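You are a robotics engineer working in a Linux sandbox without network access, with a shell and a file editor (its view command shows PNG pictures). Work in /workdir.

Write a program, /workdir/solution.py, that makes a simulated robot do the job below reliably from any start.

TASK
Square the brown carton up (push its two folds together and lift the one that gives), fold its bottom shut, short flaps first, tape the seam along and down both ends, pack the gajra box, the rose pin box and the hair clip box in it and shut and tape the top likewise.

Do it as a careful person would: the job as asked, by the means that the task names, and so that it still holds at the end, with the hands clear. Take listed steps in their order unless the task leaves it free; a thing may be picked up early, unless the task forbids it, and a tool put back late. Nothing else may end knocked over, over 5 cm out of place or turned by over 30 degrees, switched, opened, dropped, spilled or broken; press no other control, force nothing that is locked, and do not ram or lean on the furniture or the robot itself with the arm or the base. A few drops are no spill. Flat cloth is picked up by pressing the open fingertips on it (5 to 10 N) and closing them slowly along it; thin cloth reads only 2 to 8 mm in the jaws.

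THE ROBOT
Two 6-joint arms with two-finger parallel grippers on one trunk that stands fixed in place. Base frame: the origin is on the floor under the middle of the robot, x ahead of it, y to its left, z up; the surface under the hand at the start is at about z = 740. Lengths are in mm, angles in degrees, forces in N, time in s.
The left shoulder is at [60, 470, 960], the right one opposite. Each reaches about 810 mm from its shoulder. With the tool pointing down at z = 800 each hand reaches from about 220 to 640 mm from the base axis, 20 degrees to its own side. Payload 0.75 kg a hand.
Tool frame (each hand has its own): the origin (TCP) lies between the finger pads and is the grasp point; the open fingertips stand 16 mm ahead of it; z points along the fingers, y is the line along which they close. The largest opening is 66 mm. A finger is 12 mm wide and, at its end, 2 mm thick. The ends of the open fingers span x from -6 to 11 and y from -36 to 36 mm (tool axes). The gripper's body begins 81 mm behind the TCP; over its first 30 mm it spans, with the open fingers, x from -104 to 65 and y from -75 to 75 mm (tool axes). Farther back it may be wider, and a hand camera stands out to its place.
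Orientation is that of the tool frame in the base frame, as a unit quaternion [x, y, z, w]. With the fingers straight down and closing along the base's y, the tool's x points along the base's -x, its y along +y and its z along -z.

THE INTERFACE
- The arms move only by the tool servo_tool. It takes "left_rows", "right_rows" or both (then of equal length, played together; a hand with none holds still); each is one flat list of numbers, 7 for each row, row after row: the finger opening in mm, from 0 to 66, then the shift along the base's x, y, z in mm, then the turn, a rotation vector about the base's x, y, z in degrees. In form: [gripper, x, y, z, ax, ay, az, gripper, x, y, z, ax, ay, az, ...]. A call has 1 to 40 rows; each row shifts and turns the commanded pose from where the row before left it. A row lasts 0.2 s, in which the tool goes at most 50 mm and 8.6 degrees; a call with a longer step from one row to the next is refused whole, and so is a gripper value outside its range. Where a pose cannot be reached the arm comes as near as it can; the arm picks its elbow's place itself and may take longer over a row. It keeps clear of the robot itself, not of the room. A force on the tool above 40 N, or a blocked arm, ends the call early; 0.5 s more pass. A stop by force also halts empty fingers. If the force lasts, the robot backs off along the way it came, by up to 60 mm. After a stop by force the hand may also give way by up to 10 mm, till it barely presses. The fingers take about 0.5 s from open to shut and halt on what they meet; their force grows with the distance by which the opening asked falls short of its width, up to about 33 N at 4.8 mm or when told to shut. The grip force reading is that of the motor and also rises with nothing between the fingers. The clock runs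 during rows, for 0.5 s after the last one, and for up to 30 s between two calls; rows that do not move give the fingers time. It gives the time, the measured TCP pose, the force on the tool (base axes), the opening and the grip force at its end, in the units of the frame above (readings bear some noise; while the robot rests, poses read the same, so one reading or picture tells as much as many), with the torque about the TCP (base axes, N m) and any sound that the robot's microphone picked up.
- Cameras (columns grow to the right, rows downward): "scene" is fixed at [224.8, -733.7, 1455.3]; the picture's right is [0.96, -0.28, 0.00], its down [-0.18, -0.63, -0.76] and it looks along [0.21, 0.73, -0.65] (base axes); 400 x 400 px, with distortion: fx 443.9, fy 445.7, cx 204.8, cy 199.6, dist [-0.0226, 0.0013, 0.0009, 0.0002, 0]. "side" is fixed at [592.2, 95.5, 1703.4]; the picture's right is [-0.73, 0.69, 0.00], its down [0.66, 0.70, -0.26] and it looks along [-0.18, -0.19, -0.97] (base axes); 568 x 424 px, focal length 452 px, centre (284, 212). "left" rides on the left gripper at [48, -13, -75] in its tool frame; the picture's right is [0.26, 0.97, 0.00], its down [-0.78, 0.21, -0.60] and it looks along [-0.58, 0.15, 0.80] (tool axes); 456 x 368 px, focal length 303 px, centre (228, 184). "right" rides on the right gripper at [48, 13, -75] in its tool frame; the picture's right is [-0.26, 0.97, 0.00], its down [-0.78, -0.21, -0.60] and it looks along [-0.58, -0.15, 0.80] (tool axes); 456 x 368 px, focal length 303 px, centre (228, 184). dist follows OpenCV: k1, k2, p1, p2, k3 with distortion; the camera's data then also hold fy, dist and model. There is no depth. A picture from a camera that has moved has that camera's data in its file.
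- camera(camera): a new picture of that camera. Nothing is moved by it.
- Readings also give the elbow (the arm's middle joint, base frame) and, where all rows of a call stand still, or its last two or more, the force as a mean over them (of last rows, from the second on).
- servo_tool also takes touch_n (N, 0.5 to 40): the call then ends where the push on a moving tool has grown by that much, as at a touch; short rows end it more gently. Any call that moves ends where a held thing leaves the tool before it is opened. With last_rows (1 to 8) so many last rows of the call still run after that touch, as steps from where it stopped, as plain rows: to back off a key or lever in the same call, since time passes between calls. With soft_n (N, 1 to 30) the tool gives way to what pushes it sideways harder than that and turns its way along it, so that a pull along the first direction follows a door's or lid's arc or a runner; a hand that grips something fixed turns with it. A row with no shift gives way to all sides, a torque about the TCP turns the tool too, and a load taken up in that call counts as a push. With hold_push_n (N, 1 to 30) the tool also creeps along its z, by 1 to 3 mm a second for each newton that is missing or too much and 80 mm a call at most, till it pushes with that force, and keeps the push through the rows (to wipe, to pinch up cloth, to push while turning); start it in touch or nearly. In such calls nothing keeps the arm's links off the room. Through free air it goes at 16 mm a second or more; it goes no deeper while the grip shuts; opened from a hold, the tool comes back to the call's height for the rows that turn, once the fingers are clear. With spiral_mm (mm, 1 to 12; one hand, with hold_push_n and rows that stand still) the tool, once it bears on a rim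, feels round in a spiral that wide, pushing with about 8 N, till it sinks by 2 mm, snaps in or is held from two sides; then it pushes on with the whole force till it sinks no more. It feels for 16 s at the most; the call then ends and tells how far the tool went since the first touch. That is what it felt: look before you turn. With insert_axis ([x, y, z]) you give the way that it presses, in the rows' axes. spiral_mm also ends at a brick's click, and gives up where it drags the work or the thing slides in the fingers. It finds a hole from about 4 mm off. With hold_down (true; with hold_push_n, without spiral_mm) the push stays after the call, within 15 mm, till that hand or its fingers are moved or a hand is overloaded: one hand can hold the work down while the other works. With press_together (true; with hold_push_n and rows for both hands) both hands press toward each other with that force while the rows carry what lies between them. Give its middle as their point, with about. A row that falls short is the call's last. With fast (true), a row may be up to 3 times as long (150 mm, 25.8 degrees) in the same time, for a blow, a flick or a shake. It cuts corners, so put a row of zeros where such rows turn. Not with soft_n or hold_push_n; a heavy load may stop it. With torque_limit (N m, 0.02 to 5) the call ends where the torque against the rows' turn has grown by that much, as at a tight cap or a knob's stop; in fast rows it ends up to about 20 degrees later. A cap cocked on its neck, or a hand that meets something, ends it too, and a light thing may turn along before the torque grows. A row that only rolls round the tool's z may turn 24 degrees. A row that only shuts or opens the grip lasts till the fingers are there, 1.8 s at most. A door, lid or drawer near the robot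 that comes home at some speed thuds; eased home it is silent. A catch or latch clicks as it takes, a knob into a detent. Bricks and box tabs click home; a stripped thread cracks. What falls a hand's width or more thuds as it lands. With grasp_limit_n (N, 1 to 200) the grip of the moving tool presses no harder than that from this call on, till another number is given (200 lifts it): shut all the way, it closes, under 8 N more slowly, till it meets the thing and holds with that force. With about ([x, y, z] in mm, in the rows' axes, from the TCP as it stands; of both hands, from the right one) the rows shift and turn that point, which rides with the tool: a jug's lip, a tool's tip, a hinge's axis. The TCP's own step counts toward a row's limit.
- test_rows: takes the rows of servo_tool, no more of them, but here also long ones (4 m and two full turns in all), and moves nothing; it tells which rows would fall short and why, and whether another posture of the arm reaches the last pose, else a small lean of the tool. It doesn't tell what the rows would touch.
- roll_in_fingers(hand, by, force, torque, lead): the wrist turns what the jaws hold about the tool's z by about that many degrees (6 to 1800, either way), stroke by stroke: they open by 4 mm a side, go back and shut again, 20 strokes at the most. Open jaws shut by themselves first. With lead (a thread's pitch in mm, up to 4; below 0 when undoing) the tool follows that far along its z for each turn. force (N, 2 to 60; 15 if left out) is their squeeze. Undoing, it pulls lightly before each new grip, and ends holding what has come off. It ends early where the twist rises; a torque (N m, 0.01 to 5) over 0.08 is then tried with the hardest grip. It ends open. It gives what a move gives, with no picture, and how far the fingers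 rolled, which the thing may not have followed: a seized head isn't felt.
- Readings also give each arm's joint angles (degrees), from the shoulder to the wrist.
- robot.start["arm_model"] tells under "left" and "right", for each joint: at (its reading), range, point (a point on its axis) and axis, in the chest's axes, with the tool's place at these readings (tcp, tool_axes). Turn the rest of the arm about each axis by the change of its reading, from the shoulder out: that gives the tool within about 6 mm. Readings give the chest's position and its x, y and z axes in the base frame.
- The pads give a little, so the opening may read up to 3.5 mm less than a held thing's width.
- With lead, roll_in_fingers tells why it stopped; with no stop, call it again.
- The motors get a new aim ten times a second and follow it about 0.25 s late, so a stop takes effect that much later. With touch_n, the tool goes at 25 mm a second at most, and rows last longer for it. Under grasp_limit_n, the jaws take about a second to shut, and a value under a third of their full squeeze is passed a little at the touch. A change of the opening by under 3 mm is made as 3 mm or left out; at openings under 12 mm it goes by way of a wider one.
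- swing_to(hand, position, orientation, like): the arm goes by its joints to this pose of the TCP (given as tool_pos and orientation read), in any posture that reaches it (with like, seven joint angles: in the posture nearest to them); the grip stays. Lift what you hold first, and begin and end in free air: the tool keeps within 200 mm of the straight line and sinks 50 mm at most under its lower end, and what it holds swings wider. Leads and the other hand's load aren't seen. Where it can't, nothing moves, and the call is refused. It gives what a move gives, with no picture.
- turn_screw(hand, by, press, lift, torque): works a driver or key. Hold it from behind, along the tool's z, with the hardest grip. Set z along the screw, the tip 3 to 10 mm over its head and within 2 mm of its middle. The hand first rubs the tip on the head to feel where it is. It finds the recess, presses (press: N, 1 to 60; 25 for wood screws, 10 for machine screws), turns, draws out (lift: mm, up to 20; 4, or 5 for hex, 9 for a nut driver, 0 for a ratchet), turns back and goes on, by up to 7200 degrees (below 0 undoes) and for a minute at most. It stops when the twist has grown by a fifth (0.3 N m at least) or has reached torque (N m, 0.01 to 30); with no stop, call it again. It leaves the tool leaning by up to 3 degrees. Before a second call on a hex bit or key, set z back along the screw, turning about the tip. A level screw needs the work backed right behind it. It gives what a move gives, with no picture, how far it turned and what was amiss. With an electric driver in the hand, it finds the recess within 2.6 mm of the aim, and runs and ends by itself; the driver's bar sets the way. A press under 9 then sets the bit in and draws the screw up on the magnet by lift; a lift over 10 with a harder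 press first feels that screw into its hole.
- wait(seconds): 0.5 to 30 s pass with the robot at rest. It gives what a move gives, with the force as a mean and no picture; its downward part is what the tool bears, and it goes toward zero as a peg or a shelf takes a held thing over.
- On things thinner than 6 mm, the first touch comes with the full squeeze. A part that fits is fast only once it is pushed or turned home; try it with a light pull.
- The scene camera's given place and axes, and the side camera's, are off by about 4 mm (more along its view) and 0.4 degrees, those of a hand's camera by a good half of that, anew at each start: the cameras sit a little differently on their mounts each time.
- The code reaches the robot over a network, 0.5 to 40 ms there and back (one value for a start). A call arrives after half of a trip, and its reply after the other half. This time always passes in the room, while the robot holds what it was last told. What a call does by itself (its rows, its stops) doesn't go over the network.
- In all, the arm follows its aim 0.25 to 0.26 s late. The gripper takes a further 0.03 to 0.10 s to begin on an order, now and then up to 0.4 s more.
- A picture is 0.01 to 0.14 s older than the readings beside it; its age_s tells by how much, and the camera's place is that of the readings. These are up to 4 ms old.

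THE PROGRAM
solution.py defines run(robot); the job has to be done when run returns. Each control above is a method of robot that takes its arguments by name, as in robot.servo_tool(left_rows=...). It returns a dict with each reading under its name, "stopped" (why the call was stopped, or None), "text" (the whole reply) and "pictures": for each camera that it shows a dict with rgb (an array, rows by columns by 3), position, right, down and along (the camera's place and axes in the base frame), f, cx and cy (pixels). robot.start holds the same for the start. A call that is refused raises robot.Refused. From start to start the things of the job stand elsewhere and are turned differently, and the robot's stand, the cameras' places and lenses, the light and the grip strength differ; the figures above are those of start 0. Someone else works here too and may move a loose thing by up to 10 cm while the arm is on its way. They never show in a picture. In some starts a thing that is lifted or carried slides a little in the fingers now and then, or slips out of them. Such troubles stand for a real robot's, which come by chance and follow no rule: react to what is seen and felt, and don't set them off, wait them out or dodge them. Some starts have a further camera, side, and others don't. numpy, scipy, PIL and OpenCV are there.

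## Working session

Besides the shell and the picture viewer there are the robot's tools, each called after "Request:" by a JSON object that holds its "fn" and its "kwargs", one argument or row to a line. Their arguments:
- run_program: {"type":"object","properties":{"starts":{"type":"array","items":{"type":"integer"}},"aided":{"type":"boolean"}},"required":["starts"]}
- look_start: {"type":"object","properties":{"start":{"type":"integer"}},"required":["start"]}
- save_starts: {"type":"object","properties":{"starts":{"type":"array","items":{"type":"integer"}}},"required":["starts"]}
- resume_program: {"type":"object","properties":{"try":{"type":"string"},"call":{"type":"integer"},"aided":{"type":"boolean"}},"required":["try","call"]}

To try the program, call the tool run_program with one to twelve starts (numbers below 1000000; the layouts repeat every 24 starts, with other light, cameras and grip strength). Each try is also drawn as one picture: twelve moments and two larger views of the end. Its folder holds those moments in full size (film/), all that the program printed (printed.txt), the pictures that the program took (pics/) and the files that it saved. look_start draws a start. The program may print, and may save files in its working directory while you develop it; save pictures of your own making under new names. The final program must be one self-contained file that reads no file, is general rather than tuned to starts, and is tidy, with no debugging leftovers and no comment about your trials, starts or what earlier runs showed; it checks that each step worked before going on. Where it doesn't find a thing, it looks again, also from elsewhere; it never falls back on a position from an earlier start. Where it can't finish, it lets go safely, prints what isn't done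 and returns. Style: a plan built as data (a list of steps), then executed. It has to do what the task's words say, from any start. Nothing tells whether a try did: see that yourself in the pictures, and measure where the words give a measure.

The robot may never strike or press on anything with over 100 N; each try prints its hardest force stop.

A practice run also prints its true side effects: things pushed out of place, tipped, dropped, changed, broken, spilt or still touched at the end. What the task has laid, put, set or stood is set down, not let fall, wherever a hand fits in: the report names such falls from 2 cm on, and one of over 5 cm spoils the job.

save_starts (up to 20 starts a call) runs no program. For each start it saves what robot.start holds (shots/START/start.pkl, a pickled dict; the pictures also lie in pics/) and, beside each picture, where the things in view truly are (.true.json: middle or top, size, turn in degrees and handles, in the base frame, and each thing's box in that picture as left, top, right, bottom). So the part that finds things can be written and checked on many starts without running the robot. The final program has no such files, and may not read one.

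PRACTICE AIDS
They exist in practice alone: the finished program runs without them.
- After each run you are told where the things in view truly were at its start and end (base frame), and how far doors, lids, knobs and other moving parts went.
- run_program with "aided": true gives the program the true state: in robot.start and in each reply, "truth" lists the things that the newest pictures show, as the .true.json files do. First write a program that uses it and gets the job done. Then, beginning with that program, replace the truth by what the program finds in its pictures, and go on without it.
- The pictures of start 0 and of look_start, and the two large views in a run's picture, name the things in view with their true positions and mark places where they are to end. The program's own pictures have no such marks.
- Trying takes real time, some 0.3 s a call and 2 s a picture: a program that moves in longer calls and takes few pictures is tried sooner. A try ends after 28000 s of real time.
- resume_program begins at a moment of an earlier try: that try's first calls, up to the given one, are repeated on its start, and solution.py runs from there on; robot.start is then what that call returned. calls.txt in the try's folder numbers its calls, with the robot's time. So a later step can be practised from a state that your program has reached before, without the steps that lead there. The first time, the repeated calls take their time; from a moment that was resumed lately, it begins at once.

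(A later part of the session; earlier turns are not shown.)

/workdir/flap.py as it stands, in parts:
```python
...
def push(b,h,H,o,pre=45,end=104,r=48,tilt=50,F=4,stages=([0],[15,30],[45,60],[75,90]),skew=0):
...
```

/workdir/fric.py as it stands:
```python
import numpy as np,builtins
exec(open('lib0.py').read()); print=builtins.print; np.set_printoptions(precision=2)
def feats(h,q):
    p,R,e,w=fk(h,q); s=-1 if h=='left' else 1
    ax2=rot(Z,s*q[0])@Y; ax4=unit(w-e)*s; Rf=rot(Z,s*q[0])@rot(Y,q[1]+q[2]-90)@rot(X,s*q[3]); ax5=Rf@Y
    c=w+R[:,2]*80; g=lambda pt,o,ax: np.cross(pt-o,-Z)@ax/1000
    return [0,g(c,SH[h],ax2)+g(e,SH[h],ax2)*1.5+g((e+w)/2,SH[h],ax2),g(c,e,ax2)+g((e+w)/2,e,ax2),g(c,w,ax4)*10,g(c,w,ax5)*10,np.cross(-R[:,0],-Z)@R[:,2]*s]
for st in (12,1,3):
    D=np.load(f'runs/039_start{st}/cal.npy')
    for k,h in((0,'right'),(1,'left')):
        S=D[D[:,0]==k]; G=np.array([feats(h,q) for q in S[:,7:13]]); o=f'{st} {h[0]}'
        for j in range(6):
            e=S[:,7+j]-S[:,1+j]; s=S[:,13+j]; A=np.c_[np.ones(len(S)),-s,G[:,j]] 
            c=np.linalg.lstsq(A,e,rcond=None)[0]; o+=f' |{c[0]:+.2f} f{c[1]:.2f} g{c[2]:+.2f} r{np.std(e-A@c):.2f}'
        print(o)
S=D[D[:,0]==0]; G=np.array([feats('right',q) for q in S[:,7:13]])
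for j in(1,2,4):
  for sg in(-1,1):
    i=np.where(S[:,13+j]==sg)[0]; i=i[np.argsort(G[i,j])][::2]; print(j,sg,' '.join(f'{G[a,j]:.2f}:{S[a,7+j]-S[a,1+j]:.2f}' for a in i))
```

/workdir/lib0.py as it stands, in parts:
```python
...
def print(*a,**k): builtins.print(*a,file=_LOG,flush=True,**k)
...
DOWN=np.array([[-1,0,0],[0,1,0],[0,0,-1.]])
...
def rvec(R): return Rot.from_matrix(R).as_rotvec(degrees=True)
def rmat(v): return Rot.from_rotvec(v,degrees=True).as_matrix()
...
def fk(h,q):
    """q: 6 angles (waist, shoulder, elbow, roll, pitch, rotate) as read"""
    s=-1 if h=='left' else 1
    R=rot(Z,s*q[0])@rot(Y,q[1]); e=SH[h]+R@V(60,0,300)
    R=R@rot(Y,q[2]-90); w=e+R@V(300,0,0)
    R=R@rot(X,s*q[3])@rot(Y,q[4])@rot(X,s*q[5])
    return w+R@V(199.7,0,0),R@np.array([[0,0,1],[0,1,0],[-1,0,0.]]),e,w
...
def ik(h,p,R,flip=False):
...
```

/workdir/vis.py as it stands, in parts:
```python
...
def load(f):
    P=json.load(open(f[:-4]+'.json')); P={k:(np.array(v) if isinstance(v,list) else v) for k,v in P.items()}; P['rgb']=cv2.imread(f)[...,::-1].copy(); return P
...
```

```bash
cd /workdir && cat >> fric.py <<'E'
print()
for st in (12,1):
    D=np.load(f'runs/039_start{st}/cal.npy')
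    for k,h in((0,'right'),(1,'left')):
        S=D[D[:,0]==k]; G=np.array([feats(h,q) for q in S[:,7:13]])[1:]; dq=np.diff(S[:,1:7],axis=0); E=S[:,7:13]-S[:,1:7]; S=S[1:]; o=f'{st} {h[0]}'
        for j in range(6):
            e=E[1:,j]; s=S[:,13+j]; A=np.c_[np.ones(len(S)),-s,G[:,j],dq[:,j]/30,(S[:,1+j]-S[:,1+j].mean())/30,E[:-1,j]] 
            c=np.linalg.lstsq(A,e,rcond=None)[0]; o+=f' |f{c[1]:.2f} v{c[3]:+.2f} q{c[4]:+.2f} p{c[5]:+.1f} r{np.std(e-A@c):.2f}'
        print(o)
D=np.load('runs/039_start12/cal.npy'); S=D[D[:,0]==0]
for j in (0,5): print(j,(S[:,7+j]-S[:,1+j]),S[:,13+j].astype(int))
E
python3 fric.py | tail -10
```

```text
4 1 -0.40:-0.07 -0.37:-0.45 -0.27:0.14 -0.18:-0.14 -0.13:0.96 -0.09:-0.16 0.05:0.49 0.27:-0.55

12 r |f0.21 v-0.17 q+0.20 p+0.1 r0.37 |f0.27 v-0.31 q-3.95 p-0.0 r0.28 |f0.43 v+0.10 q-0.38 p-0.2 r0.47 |f0.23 v-0.13 q-2.64 p+0.2 r0.59 |f0.26 v+0.30 q-0.16 p-0.1 r0.49 |f0.24 v-0.01 q+0.53 p-0.1 r0.62
12 l |f0.20 v-0.39 q+0.36 p+0.3 r0.41 |f0.54 v-0.24 q-3.36 p+0.1 r0.29 |f0.14 v-0.29 q-0.13 p-0.0 r0.35 |f-0.31 v-0.57 q-0.04 p+0.2 r0.55 |f0.22 v-0.12 q+0.13 p+0.4 r0.45 |f-0.08 v-0.50 q+0.45 p-0.1 r0.50
1 r |f0.08 v-0.23 q+0.05 p+0.1 r0.25 |f0.42 v-0.12 q-4.43 p+0.0 r0.18 |f0.51 v-0.03 q-0.06 p+0.1 r0.30 |f-0.04 v-0.35 q-4.97 p+0.3 r0.54 |f0.07 v-0.06 q-0.35 p+0.1 r0.35 |f0.21 v-0.16 q+0.63 p-0.0 r0.40
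1 l |f0.41 v+0.14 q+0.26 p+0.3 r0.36 |f0.38 v-0.17 q-3.42 p+0.2 r0.24 |f0.76 v+0.05 q-0.07 p+0.2 r0.41 |f0.08 v-0.07 q-1.75 p+0.3 r0.59 |f0.26 v+0.32 q-0.02 p+0.2 r0.53 |f-0.11 v-0.29 q+0.36 p+0.0 r0.47
0 [ 0.55  0.2   0.14 -0.03  0.52 -0.32 -0.5  -0.56 -0.21  0.26 -0.71  0.22  0.61  0.13 -1.23 -0.07 -0.75  0.04 -1.13  0.09  0.04  0.15 -0.78 -0.56 -0.17 -0.32  0.45 -0.41 -0.2   0.26 -0.96 -0.64  0.08
 -0.57 -0.26 -0.16] [-1 -1  1  1 -1  1 -1  1 -1 -1  1  1 -1 -1  1 -1  1 -1  1 -1  1 -1  1  1 -1  1 -1  1 -1 -1  1 -1  1  1 -1 -1]
5 [ 1.07 -0.93  0.12  0.74  0.41  0.66 -1.   -0.43  0.02 -0.16 -0.14  0.07  0.97  0.35 -2.73 -0.41 -0.76 -0.3  -2.25 -0.56 -0.55  0.45 -0.56 -0.95  0.15 -0.66  0.1   1.06 -0.88  0.03 -1.4  -0.29  0.47
 -0.71 -0.47 -1.51] [ 1 -1  1 -1 -1 -1 -1  1 -1  1 -1  1  1 -1 -1 -1  1  1 -1  1  1 -1 -1  1 -1  1  1 -1 -1  1  1 -1  1 -1 -1  1]
```

```bash
cd /workdir && cat > fric2.py <<'E'
import numpy as np
np.set_printoptions(precision=2,suppress=True,linewidth=200)
Ds=[np.load(f'runs/039_start{st}/cal.npy') for st in (12,1,3)]
for k in (0,1):
  S=np.vstack([D[D[:,0]==k] for D in Ds])
  for j in range(6):
    e=S[:,7+j]-S[:,1+j]; s=S[:,13+j]; best=[]
    base=np.c_[np.ones(len(S)),-s]
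    for i in range(6):
      for P in np.r_[np.arange(4,60,.25),np.arange(60,360,10)]:
        a=2*np.pi*S[:,7+i]/P; A=np.c_[base,np.sin(a),np.cos(a)]; c=np.linalg.lstsq(A,e,rcond=None)[0]; best.append((round(np.std(e-A@c),2),i,P))
    c=np.linalg.lstsq(base,e,rcond=None)[0]
    print(k,j,c,round(np.std(e-base@c),2),[tuple(map(float,x)) for x in sorted(best)[:2]])
E
python3 fric2.py
```

```text
0 0 [-0.23  0.26] 0.4 [(0.26, 5.0, 250.0), (0.26, 5.0, 260.0)]
0 1 [-0.26  0.4 ] 0.41 [(0.34, 2.0, 110.0), (0.34, 2.0, 120.0)]
0 2 [0.1  0.57] 0.5 [(0.47, 1.0, 180.0), (0.47, 1.0, 190.0)]
0 3 [0.47 0.32] 0.73 [(0.4, 5.0, 270.0), (0.4, 5.0, 280.0)]
0 4 [0.27 0.18] 0.47 [(0.35, 5.0, 200.0), (0.35, 5.0, 210.0)]
0 5 [-0.24  0.05] 0.84 [(0.64, 3.0, 140.0), (0.64, 3.0, 150.0)]
1 0 [-0.26  0.23] 0.49 [(0.3, 5.0, 210.0), (0.3, 5.0, 220.0)]
1 1 [-0.3   0.38] 0.52 [(0.43, 2.0, 130.0), (0.43, 2.0, 140.0)]
1 2 [0.25 0.53] 0.55 [(0.49, 1.0, 160.0), (0.49, 1.0, 170.0)]
1 3 [0.7  0.14] 0.69 [(0.38, 5.0, 220.0), (0.38, 5.0, 230.0)]
1 4 [0.35 0.07] 0.63 [(0.42, 5.0, 200.0), (0.42, 5.0, 210.0)]
1 5 [-0.49  0.14] 0.8 [(0.71, 5.0, 160.0), (0.71, 5.0, 170.0)]
```

```bash
cd /workdir && sed -i '/^for st in (12,1,3)/,$d' fric.py && cat >> fric.py <<'E'
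from scipy.optimize import least_squares
for st in (12,1,3):
    D=np.load(f'runs/039_start{st}/cal.npy'); s0=pickle.load(open(f'shots/{st}/start.pkl','rb'))
    for k,h in((0,'right'),(1,'left')):
        S=D[D[:,0]==k]; G=np.array([feats(h,q) for q in S[:,7:13]]); P=[fk(h,q)[:2] for q in S[:,1:7]]
        def res(x,out=False):
            Q=np.array([ik(h,p+x[:3],R@rmat(x[3:])) for p,R in P]); r=[]; o=''
            for j in range(6):
                e=S[:,7+j]-Q[:,j]; A=np.c_[-S[:,13+j],G[:,j]]; c=np.linalg.lstsq(A,e,rcond=None)[0]; r.append(e-A@c); o+=f' |f{c[0]:.2f} g{c[1]:+.2f} r{np.std(r[-1]):.2f}'
            return o if out else np.concatenate(r)
        x=least_squares(res,np.zeros(6)).x; R0=Rot.from_quat(s0[h+'_orientation']).as_matrix()
        print(st,h[0],x,rvec(R0.T@DOWN),res(x,True))
E
python3 fric.py
```

```text
12 r [ 0.43  0.82  7.1  -1.06 -0.85  0.19] [-1.03 -0.92  0.34]  |f0.22 g+0.00 r0.19 |f0.59 g+0.86 r0.24 |f0.57 g+1.66 r0.24 |f0.14 g+0.59 r0.14 |f0.13 g+0.49 r0.21 |f0.28 g+0.27 r0.24
12 l [-0.1  -0.15  8.12  1.04 -0.76  0.05] [ 1.03 -0.57 -0.11]  |f0.35 g+0.00 r0.23 |f0.65 g+1.19 r0.18 |f0.41 g+1.15 r0.25 |f0.08 g+0.82 r0.14 |f0.10 g+0.48 r0.24 |f0.22 g+0.00 r0.24
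1 r [ 1.65  1.7   8.66 -0.82 -0.89 -0.03] [-0.8  -0.92  0.34]  |f0.24 g+0.00 r0.13 |f0.56 g+1.00 r0.20 |f0.43 g+1.26 r0.24 |f0.14 g+0.55 r0.18 |f0.14 g+0.31 r0.18 |f0.25 g+0.04 r0.19
1 l [-1.01 -0.58  7.75  1.24 -0.71 -0.11] [ 1.15 -0.69 -0.23]  |f0.22 g+0.00 r0.14 |f0.56 g+0.97 r0.19 |f0.56 g+1.25 r0.24 |f0.15 g+0.59 r0.14 |f0.09 g+0.17 r0.22 |f0.30 g+0.20 r0.20
3 r [ 1.34 -0.28  8.08 -0.79 -1.14  0.06] [-0.8  -1.15  0.34]  |f0.34 g+0.00 r0.19 |f0.53 g+0.99 r0.20 |f0.44 g+1.25 r0.20 |f0.11 g+1.00 r0.13 |f0.08 g+0.52 r0.18 |f0.32 g+0.43 r0.20
3 l [ 0.1  -0.45  7.9   1.24 -0.53 -0.05] [ 1.26 -0.69 -0.11]  |f0.30 g+0.00 r0.19 |f0.53 g+1.05 r0.24 |f0.52 g+1.19 r0.34 |f0.06 g+0.74 r0.15 |f0.05 g+0.98 r0.25 |f0.25 g-0.08 r0.22
```

```bash
cd /workdir
cat > core.py <<'E'
import numpy as np
from scipy.spatial.transform import Rotation

# ---------------------------------------------------------------- geometry

X, Y, Z = np.eye(3)
HANDS = ("left", "right")
TABLE = 740.0


def vec(*values):
    return np.array(values, float)


def unit(v):
    return np.asarray(v, float) / np.linalg.norm(v)


def level(v):
    """The horizontal direction of a vector."""
    return unit(vec(v[0], v[1], 0))


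def az(degrees):
    """The horizontal direction with this azimuth."""
    return vec(np.cos(np.radians(degrees)), np.sin(np.radians(degrees)), 0)


def azimuth(v):
    return np.degrees(np.arctan2(v[1], v[0]))


def wrap(degrees, period=360):
    return (degrees + period / 2) % period - period / 2


def sin(degrees):
    return np.sin(np.radians(degrees))


def cos(degrees):
    return np.cos(np.radians(degrees))


def rmat(rotation_vector):
    return Rotation.from_rotvec(rotation_vector, degrees=True).as_matrix()


def rvec(R):
    return Rotation.from_matrix(R).as_rotvec(degrees=True)


def rot(axis, degrees):
    x, y, z = unit(axis)
    K = np.array([[0, -z, y], [z, 0, -x], [-y, x, 0]])
    return np.eye(3) + sin(degrees) * K + (1 - cos(degrees)) * K @ K


def slerp(A, B, t):
    return rmat(rvec(B @ A.T) * t) @ A


def tool(z, y):
    """The tool frame whose fingers point along z and close along y."""
    z = unit(z)
    y = unit(y - z * np.dot(y, z))
    return np.column_stack([np.cross(y, z), y, z])


def leaning(d, tilt):
    """Fingers side by side, tilted from straight down toward the direction d."""
    return tool(unit(d) * sin(tilt) - Z * cos(tilt), np.cross(Z, d))


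DOWN = tool(-Z, Y)
HALF_TURN = rot(Z, 180)

# ---------------------------------------------------------------- the arms

SHOULDER = {"left": vec(60, 470, 960), "right": vec(60, -470, 960)}
MIRROR = {"left": -1, "right": 1}
UPPER_ARM, FOREARM, HAND, TIP = vec(60, 0, 300), 300.0, 215.7, 16.0
FLANGE = np.array([[0, 0, 1], [0, 1, 0], [-1, 0, 0.0]])
STIFFNESS = vec(60, 250, 220, 30, 100, 30)  # N m per radian
FRICTION = vec(0.28, 0.57, 0.49, 0.11, 0.10, 0.27)  # degrees that a moving joint trails
SAG = vec(0, 1.0, 1.25, 7.0, 5.0, 0)  # degrees per metre of lever


def chain(hand, q):
    """Fingertip place, tool frame, and each joint's place and axis at joint angles q."""
    s = MIRROR[hand]
    waist = rot(Z, s * q[0])
    elbow = SHOULDER[hand] + waist @ rot(Y, q[1]) @ UPPER_ARM
    fore = waist @ rot(Y, q[1] + q[2] - 90) @ rot(X, s * q[3])
    wrist = elbow + fore[:, 0] * FOREARM
    R = fore @ rot(Y, q[4]) @ rot(X, s * q[5]) @ FLANGE
    places = np.array([SHOULDER[hand], SHOULDER[hand], elbow, wrist, wrist, wrist])
    axes = np.array([s * Z, waist[:, 1], waist[:, 1], s * fore[:, 0], fore[:, 1], s * R[:, 2]])
    return wrist + R[:, 2] * HAND, R, places, axes


def joints(hand, tip, R):
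    """Joint angles for a fingertip pose; beyond the reach, those of the stretched arm."""
    s = MIRROR[hand]
    w = tip - R[:, 2] * HAND - SHOULDER[hand]
    upper = np.linalg.norm(UPPER_ARM)
    d = min(np.linalg.norm(w), upper + FOREARM - 1)
    at_shoulder = np.degrees(np.arccos((upper**2 + d**2 - FOREARM**2) / (2 * upper * d)))
    at_elbow = np.degrees(np.arccos((upper**2 + FOREARM**2 - d**2) / (2 * upper * FOREARM)))
    crank = np.degrees(np.arctan2(UPPER_ARM[0], UPPER_ARM[2]))
    q2 = 90 - np.degrees(np.arctan2(w[2], np.hypot(w[0], w[1]))) - at_shoulder - crank
    q3 = 180 - at_elbow + crank
    M = (rot(Z, azimuth(w)) @ rot(Y, q2 + q3 - 90)).T @ R @ FLANGE.T
    q4, q6 = np.degrees(np.arctan2([M[1, 0], M[0, 1]], [-M[2, 0], M[0, 2]]))
    return vec(s * azimuth(w), q2, q3, s * q4, np.degrees(np.arccos(np.clip(M[0, 0], -1, 1))), s * q6)


def margin(hand, tip, R):
    """How far, roughly in degrees, a pose stays from the arm's limits (below 0: beyond them)."""
    q = joints(hand, tip, R)
    reach = np.linalg.norm(tip - R[:, 2] * HAND - SHOULDER[hand])
    return min((597 - reach) / 2, 68 - q[1], 143 - q[2], 165 - abs(q[3]), 112 - q[4], q[4] - 14, 170 - abs(q[5]))


def give(hand, q, push):
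    """Degrees by which the joints yield to the arm's weight and to the hand's push."""
    tip, R, places, axes = chain(hand, q)

    def lever(point, force):
        return np.sum(np.cross(point - places, force) * axes, axis=1) / 1000

    elbow, wrist = places[2], places[3]
    weight = (lever(wrist + R[:, 2] * 80, -Z) + lever((elbow + wrist) / 2, -Z) * vec(0, 1, 1, 0, 0, 0)
              + lever(elbow, -Z) * vec(0, 1.5, 0, 0, 0, 0))
    return SAG * weight - np.degrees(lever(tip, push) / STIFFNESS)


class Way:
    """A waypoint: fingertip place, tool frame, opening (None keeps it) and the hand's push."""

    def __init__(self, tip, R, grip=None, push=(0, 0, 0)):
        self.tip, self.R, self.grip, self.push = np.asarray(tip, float), R, grip, np.asarray(push, float)

    def shifted(self, by, grip=None, push=(0, 0, 0)):
        return Way(self.tip + by, self.R, grip, push)


class Trouble(Exception):
    """A step did not work."""


class Rig:
    """Moves the fingertips along waypoints, making up for the joints' sag and friction."""

    def __init__(self, robot):
        self.robot = robot
        self.reading = robot.start
        self.sent, self.goal, self.aim, self.slack = {}, {}, {}, {}
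        for hand in HANDS:
            tip, R = self.pose(hand)
            self.goal[hand] = Way(tip, R, 66.0)
            self.aim[hand] = joints(hand, tip, R) - give(hand, joints(hand, tip, R), np.zeros(3))
            self.slack[hand] = np.zeros(6)
            self.sent[hand] = (tip - R[:, 2] * TIP + Z * 8, DOWN)

    def note(self, reply):
        self.reading = reply
        return reply

    def pose(self, hand):
        R = Rotation.from_quat(self.reading[hand + "_orientation"]).as_matrix()
        return vec(*self.reading[hand + "_tool_pos"]) + R[:, 2] * TIP, R

    def force(self, hand):
        return vec(*self.reading.get(hand + "_mean force", self.reading[hand + "_ft_force"]))

    def width(self, hand):
        return self.reading[hand + "_grip_width"]

    def command(self, hand, way):
        """The TCP pose to ask for so that the hand gets to this waypoint."""
        q = joints(hand, way.tip, way.R)
        aim = q - give(hand, q, way.push)
        self.slack[hand] = np.clip(self.slack[hand] + wrap(aim - self.aim[hand]) / 0.4, -1, 1)
        self.aim[hand] = aim
        extra = FRICTION * self.slack[hand] * (q[4] > 8)
        tip, R = chain(hand, aim + extra)[:2]
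        return tip - R[:, 2] * TIP, R

    def rows(self, paths, step, turn):
        rows = {hand: [] for hand in paths}
        for i in range(max(map(len, paths.values()))):
            ends = {hand: path[min(i, len(path) - 1)] for hand, path in paths.items()}
            starts = dict(self.goal)
            count = 1 + int(max(max(np.linalg.norm(end.tip - starts[hand].tip) / step,
                                    np.linalg.norm(rvec(end.R @ starts[hand].R.T)) / turn)
                                for hand, end in ends.items()) - 1e-6)
            for t in np.arange(1, count + 1) / count:
                steps = {}
                for hand, b in ends.items():
                    a = starts[hand]
                    self.goal[hand] = Way(a.tip + (b.tip - a.tip) * t, slerp(a.R, b.R, t),
                                          a.grip if b.grip is None else b.grip, a.push + (b.push - a.push) * t)
                    p, R = self.command(hand, self.goal[hand])
                    steps[hand] = np.r_[p - self.sent[hand][0], rvec(R @ self.sent[hand][1].T)]
                    self.sent[hand] = (p, R)
                parts = 1 + int(max(max(np.linalg.norm(s[:3]) / 48, np.linalg.norm(s[3:]) / 8.3) for s in steps.values()))
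                for hand, s in steps.items():
                    rows[hand] += [[self.goal[hand].grip, *(s / parts)]] * parts
        return rows

    def move(self, step=30, turn=6, rest=0, free=False, options=None, **paths):
        """Plays each hand's waypoints, together; a free move also corrects what the model missed.
        Returns whether it ran to its end."""
        paths = {hand: path if isinstance(path, list) else [path] for hand, path in paths.items()}
        rows = self.rows(paths, step, turn)
        for hand in paths:
            rows[hand] += [[self.goal[hand].grip, 0, 0, 0, 0, 0, 0]] * rest
        for first in range(0, len(rows[hand]), 40):
            calls = {hand + "_rows": [float(x) for row in rows[hand][first:first + 40] for x in row] for hand in paths}
            reply = self.note(self.robot.servo_tool(**calls, **(options or {})))
            if reply["stopped"] or any("out of reach" in key for key in reply):
                for hand in paths:
                    tip, R = self.pose(hand)
                    self.sent[hand] = (tip - R[:, 2] * TIP, R)
                    self.goal[hand] = Way(tip, R, self.goal[hand].grip)
                return False
        for hand in paths if free else ():
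            (tip, R), goal, (p, S) = self.pose(hand), self.goal[hand], self.sent[hand]
            miss = tip - R[:, 2] * TIP - goal.tip + goal.R[:, 2] * TIP
            self.sent[hand] = (p + miss * free, S @ slerp(np.eye(3), goal.R.T @ R, free))
        return True

    def shift(self, hand, by, grip=None, **how):
        return self.move(**{hand: self.goal[hand].shifted(by, grip)}, **how)

    def grip(self, hand, opening, rest=3):
        goal = self.goal[hand]
        return self.move(**{hand: goal.shifted(0, opening, goal.push)}, rest=rest)


def best_roll(hand, build, R):
    """Of the two rolls that grip alike, the one whose waypoints build(roll) stay farther from the limits."""
    def score(roll):
        ways = build(roll)
        rolls = [joints(hand, w.tip, w.R)[5] for w in ways]
        jump = np.abs(np.diff(rolls)).max() if len(ways) > 1 else 0
        return -np.abs(rolls).max() - 1000 * (jump > 180)
    return max((R, R @ HALF_TURN), key=score)
E
cat > dev.py <<'E'

import pickle, builtins
np.set_printoptions(precision=1,suppress=True,linewidth=200)
_LOG=open('log.txt','a')
def print(*a,**k): builtins.print(*a,file=_LOG,flush=True,**k)
STATE=globals().get('STATE')
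class Dev(Rig):
    def __init__(s,robot):
        s.T={}; s.log=[]; s.memo={}; Rig.__init__(s,robot); s.note(robot.start)
        if robot.start['time_s']>0:
            if STATE:
                st=pickle.loads(STATE); s.sent,s.aim,s.slack,s.memo=st['sent'],st['aim'],st['slack'],st['memo']; s.goal={h:Way(*v) for h,v in st['goal'].items()}
            else:
                for h in HANDS: s.sent[h]=(s.sent[h][0],s.pose(h)[1]); s.goal[h].grip=0. if s.width(h)<5 else s.width(h)
    def note(s,r):
        if 'left_tool_pos' in r: s.reading=r
        for t in r.get('truth',[]): s.T[t['name']]=t
        for k in r:
            if 'out of reach' in k: print('   SHORT',k[:5],r[k][:110])
        if r.get('stopped'): print('   STOPPED',r['stopped'][:110])
        return r
    def move(s,**kw):
        for h in HANDS:
            if h in kw:
                ws=kw[h] if isinstance(kw[h],list) else [kw[h]]; w=min(ws,key=lambda w:margin(h,w.tip,w.R))
                if margin(h,w.tip,w.R)<0: print('   margin',h,w.tip.round(),joints(h,w.tip,w.R).round(),round(margin(h,w.tip,w.R)))
        ok=Rig.move(s,**kw); s.save(); return ok
    def save(s):
        st=pickle.dumps(dict(sent=s.sent,aim=s.aim,slack=s.slack,memo=s.memo,goal={h:(w.tip,w.R,w.grip,w.push) for h,w in s.goal.items()}))
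        s.log.append((st,{k:v for k,v in s.reading.items() if k not in('text','pictures','arm_model')},dict(s.T))); pickle.dump(s.log,open('data.pkl','wb'))
    def cam(s,*cs): return [s.note(s.robot.camera(camera=c))['pictures'][c] for c in cs]
    def show(s,tag='',hands=HANDS):
        o=f"[{s.reading['time_s']:.0f}] {tag}:"
        for h in hands:
            p,R=s.pose(h); o+=f" {h[0].upper()}{p.round().astype(int)} e{(p-s.goal[h].tip).round().astype(int)} F{s.force(h).round().astype(int)} g{s.width(h):.0f}"
        for n,t in sorted(s.T.items()):
            if 'now' in t and abs(t['now'])>=2.5 and 'carton' in n and 'back wall' not in n and 'right wall' not in n: o+=' '+''.join(w[0] for w in n.split()[2:]).upper()[:2]+f"={t['now']:.0f}"
        t=s.T.get('brown carton')
        if t: o+=f" root{[int(c) for c in t['centre']]} {t['yaw']:.0f}/{t['tilt']}"
        print(o.replace('[ ','[').replace('  ',' ').replace('  ',' '))
def stand(b):
    t=b.T['brown carton']; e=az(t['yaw']+180); w=b.T['brown carton left wall']; a=w['now']; f=vec(*t['centre']); f[2]=740
    n=np.cross(e,Z); n*=np.sign(np.dot(vec(*w['centre'])-f,n)); s=-e*cos(a)+n*sin(a)
    return f+n*1.75+s*70,e,s,a
def hinge(b,name,end='bottom'):
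    t=b.T[f'brown carton {name} {end} flap']; H=vec(*t['pivot']); o=np.cross(vec(*t['axis']),Z); m=stand(b)[0]; return H,level(o)*np.sign(o@(H-m))
E
cat > res.py <<'E'
#!/usr/bin/env python3
"""res.py RUN[_startN] TIME|-1 files... : solution.py resuming from that moment; prints the call number"""
import sys,pickle,glob
r=sys.argv[1]; d=glob.glob(f'runs/{int(r.split("_")[0]):03d}_'+(r.split('_')[1] if '_' in r else '*'))[0]; L=pickle.load(open(d+'/data.pkl','rb')); t=float(sys.argv[2])
e=L[-1] if t<0 else min(L,key=lambda e:abs(e[1]['time_s']-t)); t=e[1]['time_s']
calls=[l.split() for l in open(d+'/calls.txt') if l[0].isdigit()]; c=[int(l[0]) for l in calls if abs(float(l[1])-t)<.06 and l[3]=='servo_tool'][-1]
src=(f'STATE={e[0]!r}\n' if isinstance(e[0],bytes) else '')+''.join(open(f).read() for f in sys.argv[3:]); open('solution.py','w').write(src)
print('try',d[5:],'call',c,'time',t)
E
chmod +x res.py
cat > f2.py <<'E'

def fork(b,h,H,o,depth=30,xs=(24,)):
    R=best_roll(h,lambda R:[Way(H,R)],tool(-Z,o)); H=H-R[:,0]*15
    b.move(**{h:[Way(H-o*11+Z*85,R,52),Way(H-o*11+Z*55,R,52)]},free=.7,rest=1)
    b.move(**{h:Way(H-o*11-Z*depth,R,52)},step=8,rest=1); b.show('forked',[h])
    for x in xs:
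        b.move(**{h:Way(H-o*(x-3.5)/2-Z*depth,R,x+3.5)},rest=4); b.show(f'squeezed {x}',[h])
        b.move(**{h:Way(H-o*11-Z*depth,R,52)},rest=2); b.move(**{h:Way(H-o*11+Z*55,R,52)},step=12,rest=1); b.show('out',[h])
        if x!=xs[-1]: b.move(**{h:Way(H-o*11-Z*depth,R,52)},step=8,rest=1)
    b.shift(h,Z*40)
def shortfold(b,h,H,o,H1,o1,r0=40,lat=15,turn=None):
    turn=wrap(azimuth(o1)-azimuth(o)) if turn is None else turn
    m0,m1=H-o*100,H1-o1*100
    def drag(R,g=0): return [Way(m0+(m1-m0)*f+rot(Z,turn*f)@(o*101.75-R[:,0]*lat)+Z*r0,rot(Z,turn*f)@R,g) for f in np.linspace(0,1,int(abs(turn)//15)+2)]
    R=best_roll(h,drag,tool(-Z,o)); w=drag(R,55)[0]
    b.move(**{h:[w.shifted(Z*75,55),w.shifted(Z*50)]},free=.7,rest=1); b.move(**{h:w},step=12); b.grip(h,0); b.show('pinch',[h])
    b.move(**{h:drag(R)},step=15,rest=1); b.show('turned',[h])
    R0=rot(Z,turn)@R; H=H1-R0[:,0]*lat; o=o1; ax=np.cross(o,Z)
    def fp(A,r,T,w,g=None):
        K=rot(ax,A); Kt=rot(ax,T); return Way(H+K@(Z*r+o*3.5)-Kt@o*w/2,Kt@R0,w if g is None else g)
    for st in ([(15,r0,15,3.5,0),(30,r0,30,3.5,0),(45,r0,45,3.5,0),(60,r0,60,3.5,0)],[(62,r0,58,14),(64,r0,56,18),(66,r0,52,26),(68,r0-1,48,34),(70,r0-2,42,44)],[(80,35,25,44),(90,33,10,44)],[(105,33,0,44),(120,36,0,44),(135,42,0,44)]):
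        b.move(**{h:[fp(*a) for a in st]},step=4,turn=4,rest=1); b.show(f'fold {st[-1][0]}',[h])
    b.move(**{h:[fp(90,36,0,44),fp(50,75,0,44),fp(20,115,0,44)]},step=10); b.show('off',[h])
E
cat > e19.py <<'E'
def run(robot):
    b=Dev(robot); b.cam('side')
    b.move(right=b.goal['right'].shifted(vec(20,-30,20)),left=Way(vec(330,260,980),DOWN),free=1,rest=1)
    fork(b,'right',*hinge(b,'left'),xs=(34,24,16)); b.cam('side')
    H,o=hinge(b,'right'); o1=az(115)
    shortfold(b,'right',H,o,vec(350,-100,898)+o1*100,o1,turn=-wrap(azimuth(o)-115)%360-360); b.cam('side')
E
cat > dry.py <<'E'
#!/usr/bin/env python3
"""dry.py RUN TIME: run solution.py on an ideal arm with frozen truth; report poses out of reach"""
import sys,pickle,glob,os,builtins,numpy as np
r=sys.argv[1]; d=glob.glob(f'runs/{int(r.split("_")[0]):03d}_'+(r.split('_')[1] if '_' in r else '*'))[0]; L=pickle.load(open(d+'/data.pkl','rb')); t=float(sys.argv[2]) if len(sys.argv)>2 else -1
k=len(L)-1 if t<0 else min(range(len(L)),key=lambda i:abs(L[i][1]['time_s']-t)); T={}
for e in L[:k+1]:
    for t in e[1].get('truth',[]): T[t['name']]=t
src=open('solution.py').read(); os.chdir('/tmp'); G={}; exec(src,G); G['print']=lambda *a,**k:builtins.print(*a) if 'margin' in str(a[0]) else None
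Rot,rmat=G['Rotation'],G['rmat']
class Fake:
    def __init__(s): s.start=dict(L[k][1],truth=list(T.values()),pictures={},text=''); s.st=dict(s.start); s.n=0
    def camera(s,camera): s.n+=1; return dict(truth=list(T.values()),pictures={camera:None})
    def wait(s,seconds): s.n+=1; return s.st
    def servo_tool(s,**kw):
        s.n+=1; st=dict(s.st)
        for h in('left','right'):
            p=np.array(st[h+'_tool_pos']); R=Rot.from_quat(st[h+'_orientation']).as_matrix(); bad=None; q0=G['joints'](h,p+R[:,2]*16,R)
            for row in np.reshape(kw.get(h+'_rows',[]),(-1,7)):
                assert np.linalg.norm(row[1:4])<=50 and np.linalg.norm(row[4:])<=8.6 and 0<=row[0]<=66,row
                p=p+row[1:4]; R=rmat(row[4:])@R; q=G['joints'](h,p+R[:,2]*16,R)
                if G['margin'](h,p+R[:,2]*16,R)<-3 or abs(q-q0).max()>35: bad=(p.round(),q.round())
                q0=q
            if bad: builtins.print('call',s.n,h,*bad)
            st[h+'_tool_pos']=list(p); st[h+'_orientation']=list(Rot.from_matrix(R).as_quat())
        st['stopped']=None; s.st=st; return st
f=Fake(); G['run'](f); builtins.print('dry ok',f.n,'calls')
E
./res.py 38 -1 core.py dev.py f2.py e19.py; ./dry.py 38
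```

```text
try 038_start12 call 75 time 246.2
   margin right [255. -83. 938.] [ 63.  17.  88.   0.  75. 174.] -4
call 21 right [259. -59. 952.] [  64.   19.   84.   -0.   73. -175.]
   margin right [306. -40. 928.] [ 43.  20.  98.  52.  58. 171.] -1
call 23 right [311. -46. 944.] [ 45.  19.  97.  48.  55. 174.]
   margin right [317. -64. 898.] [  48.   21.   93.   27.   58. -170.] 0
call 25 right [322. -64. 919.] [  47.   20.   96.   32.   54. -175.]
dry ok 28 calls
```

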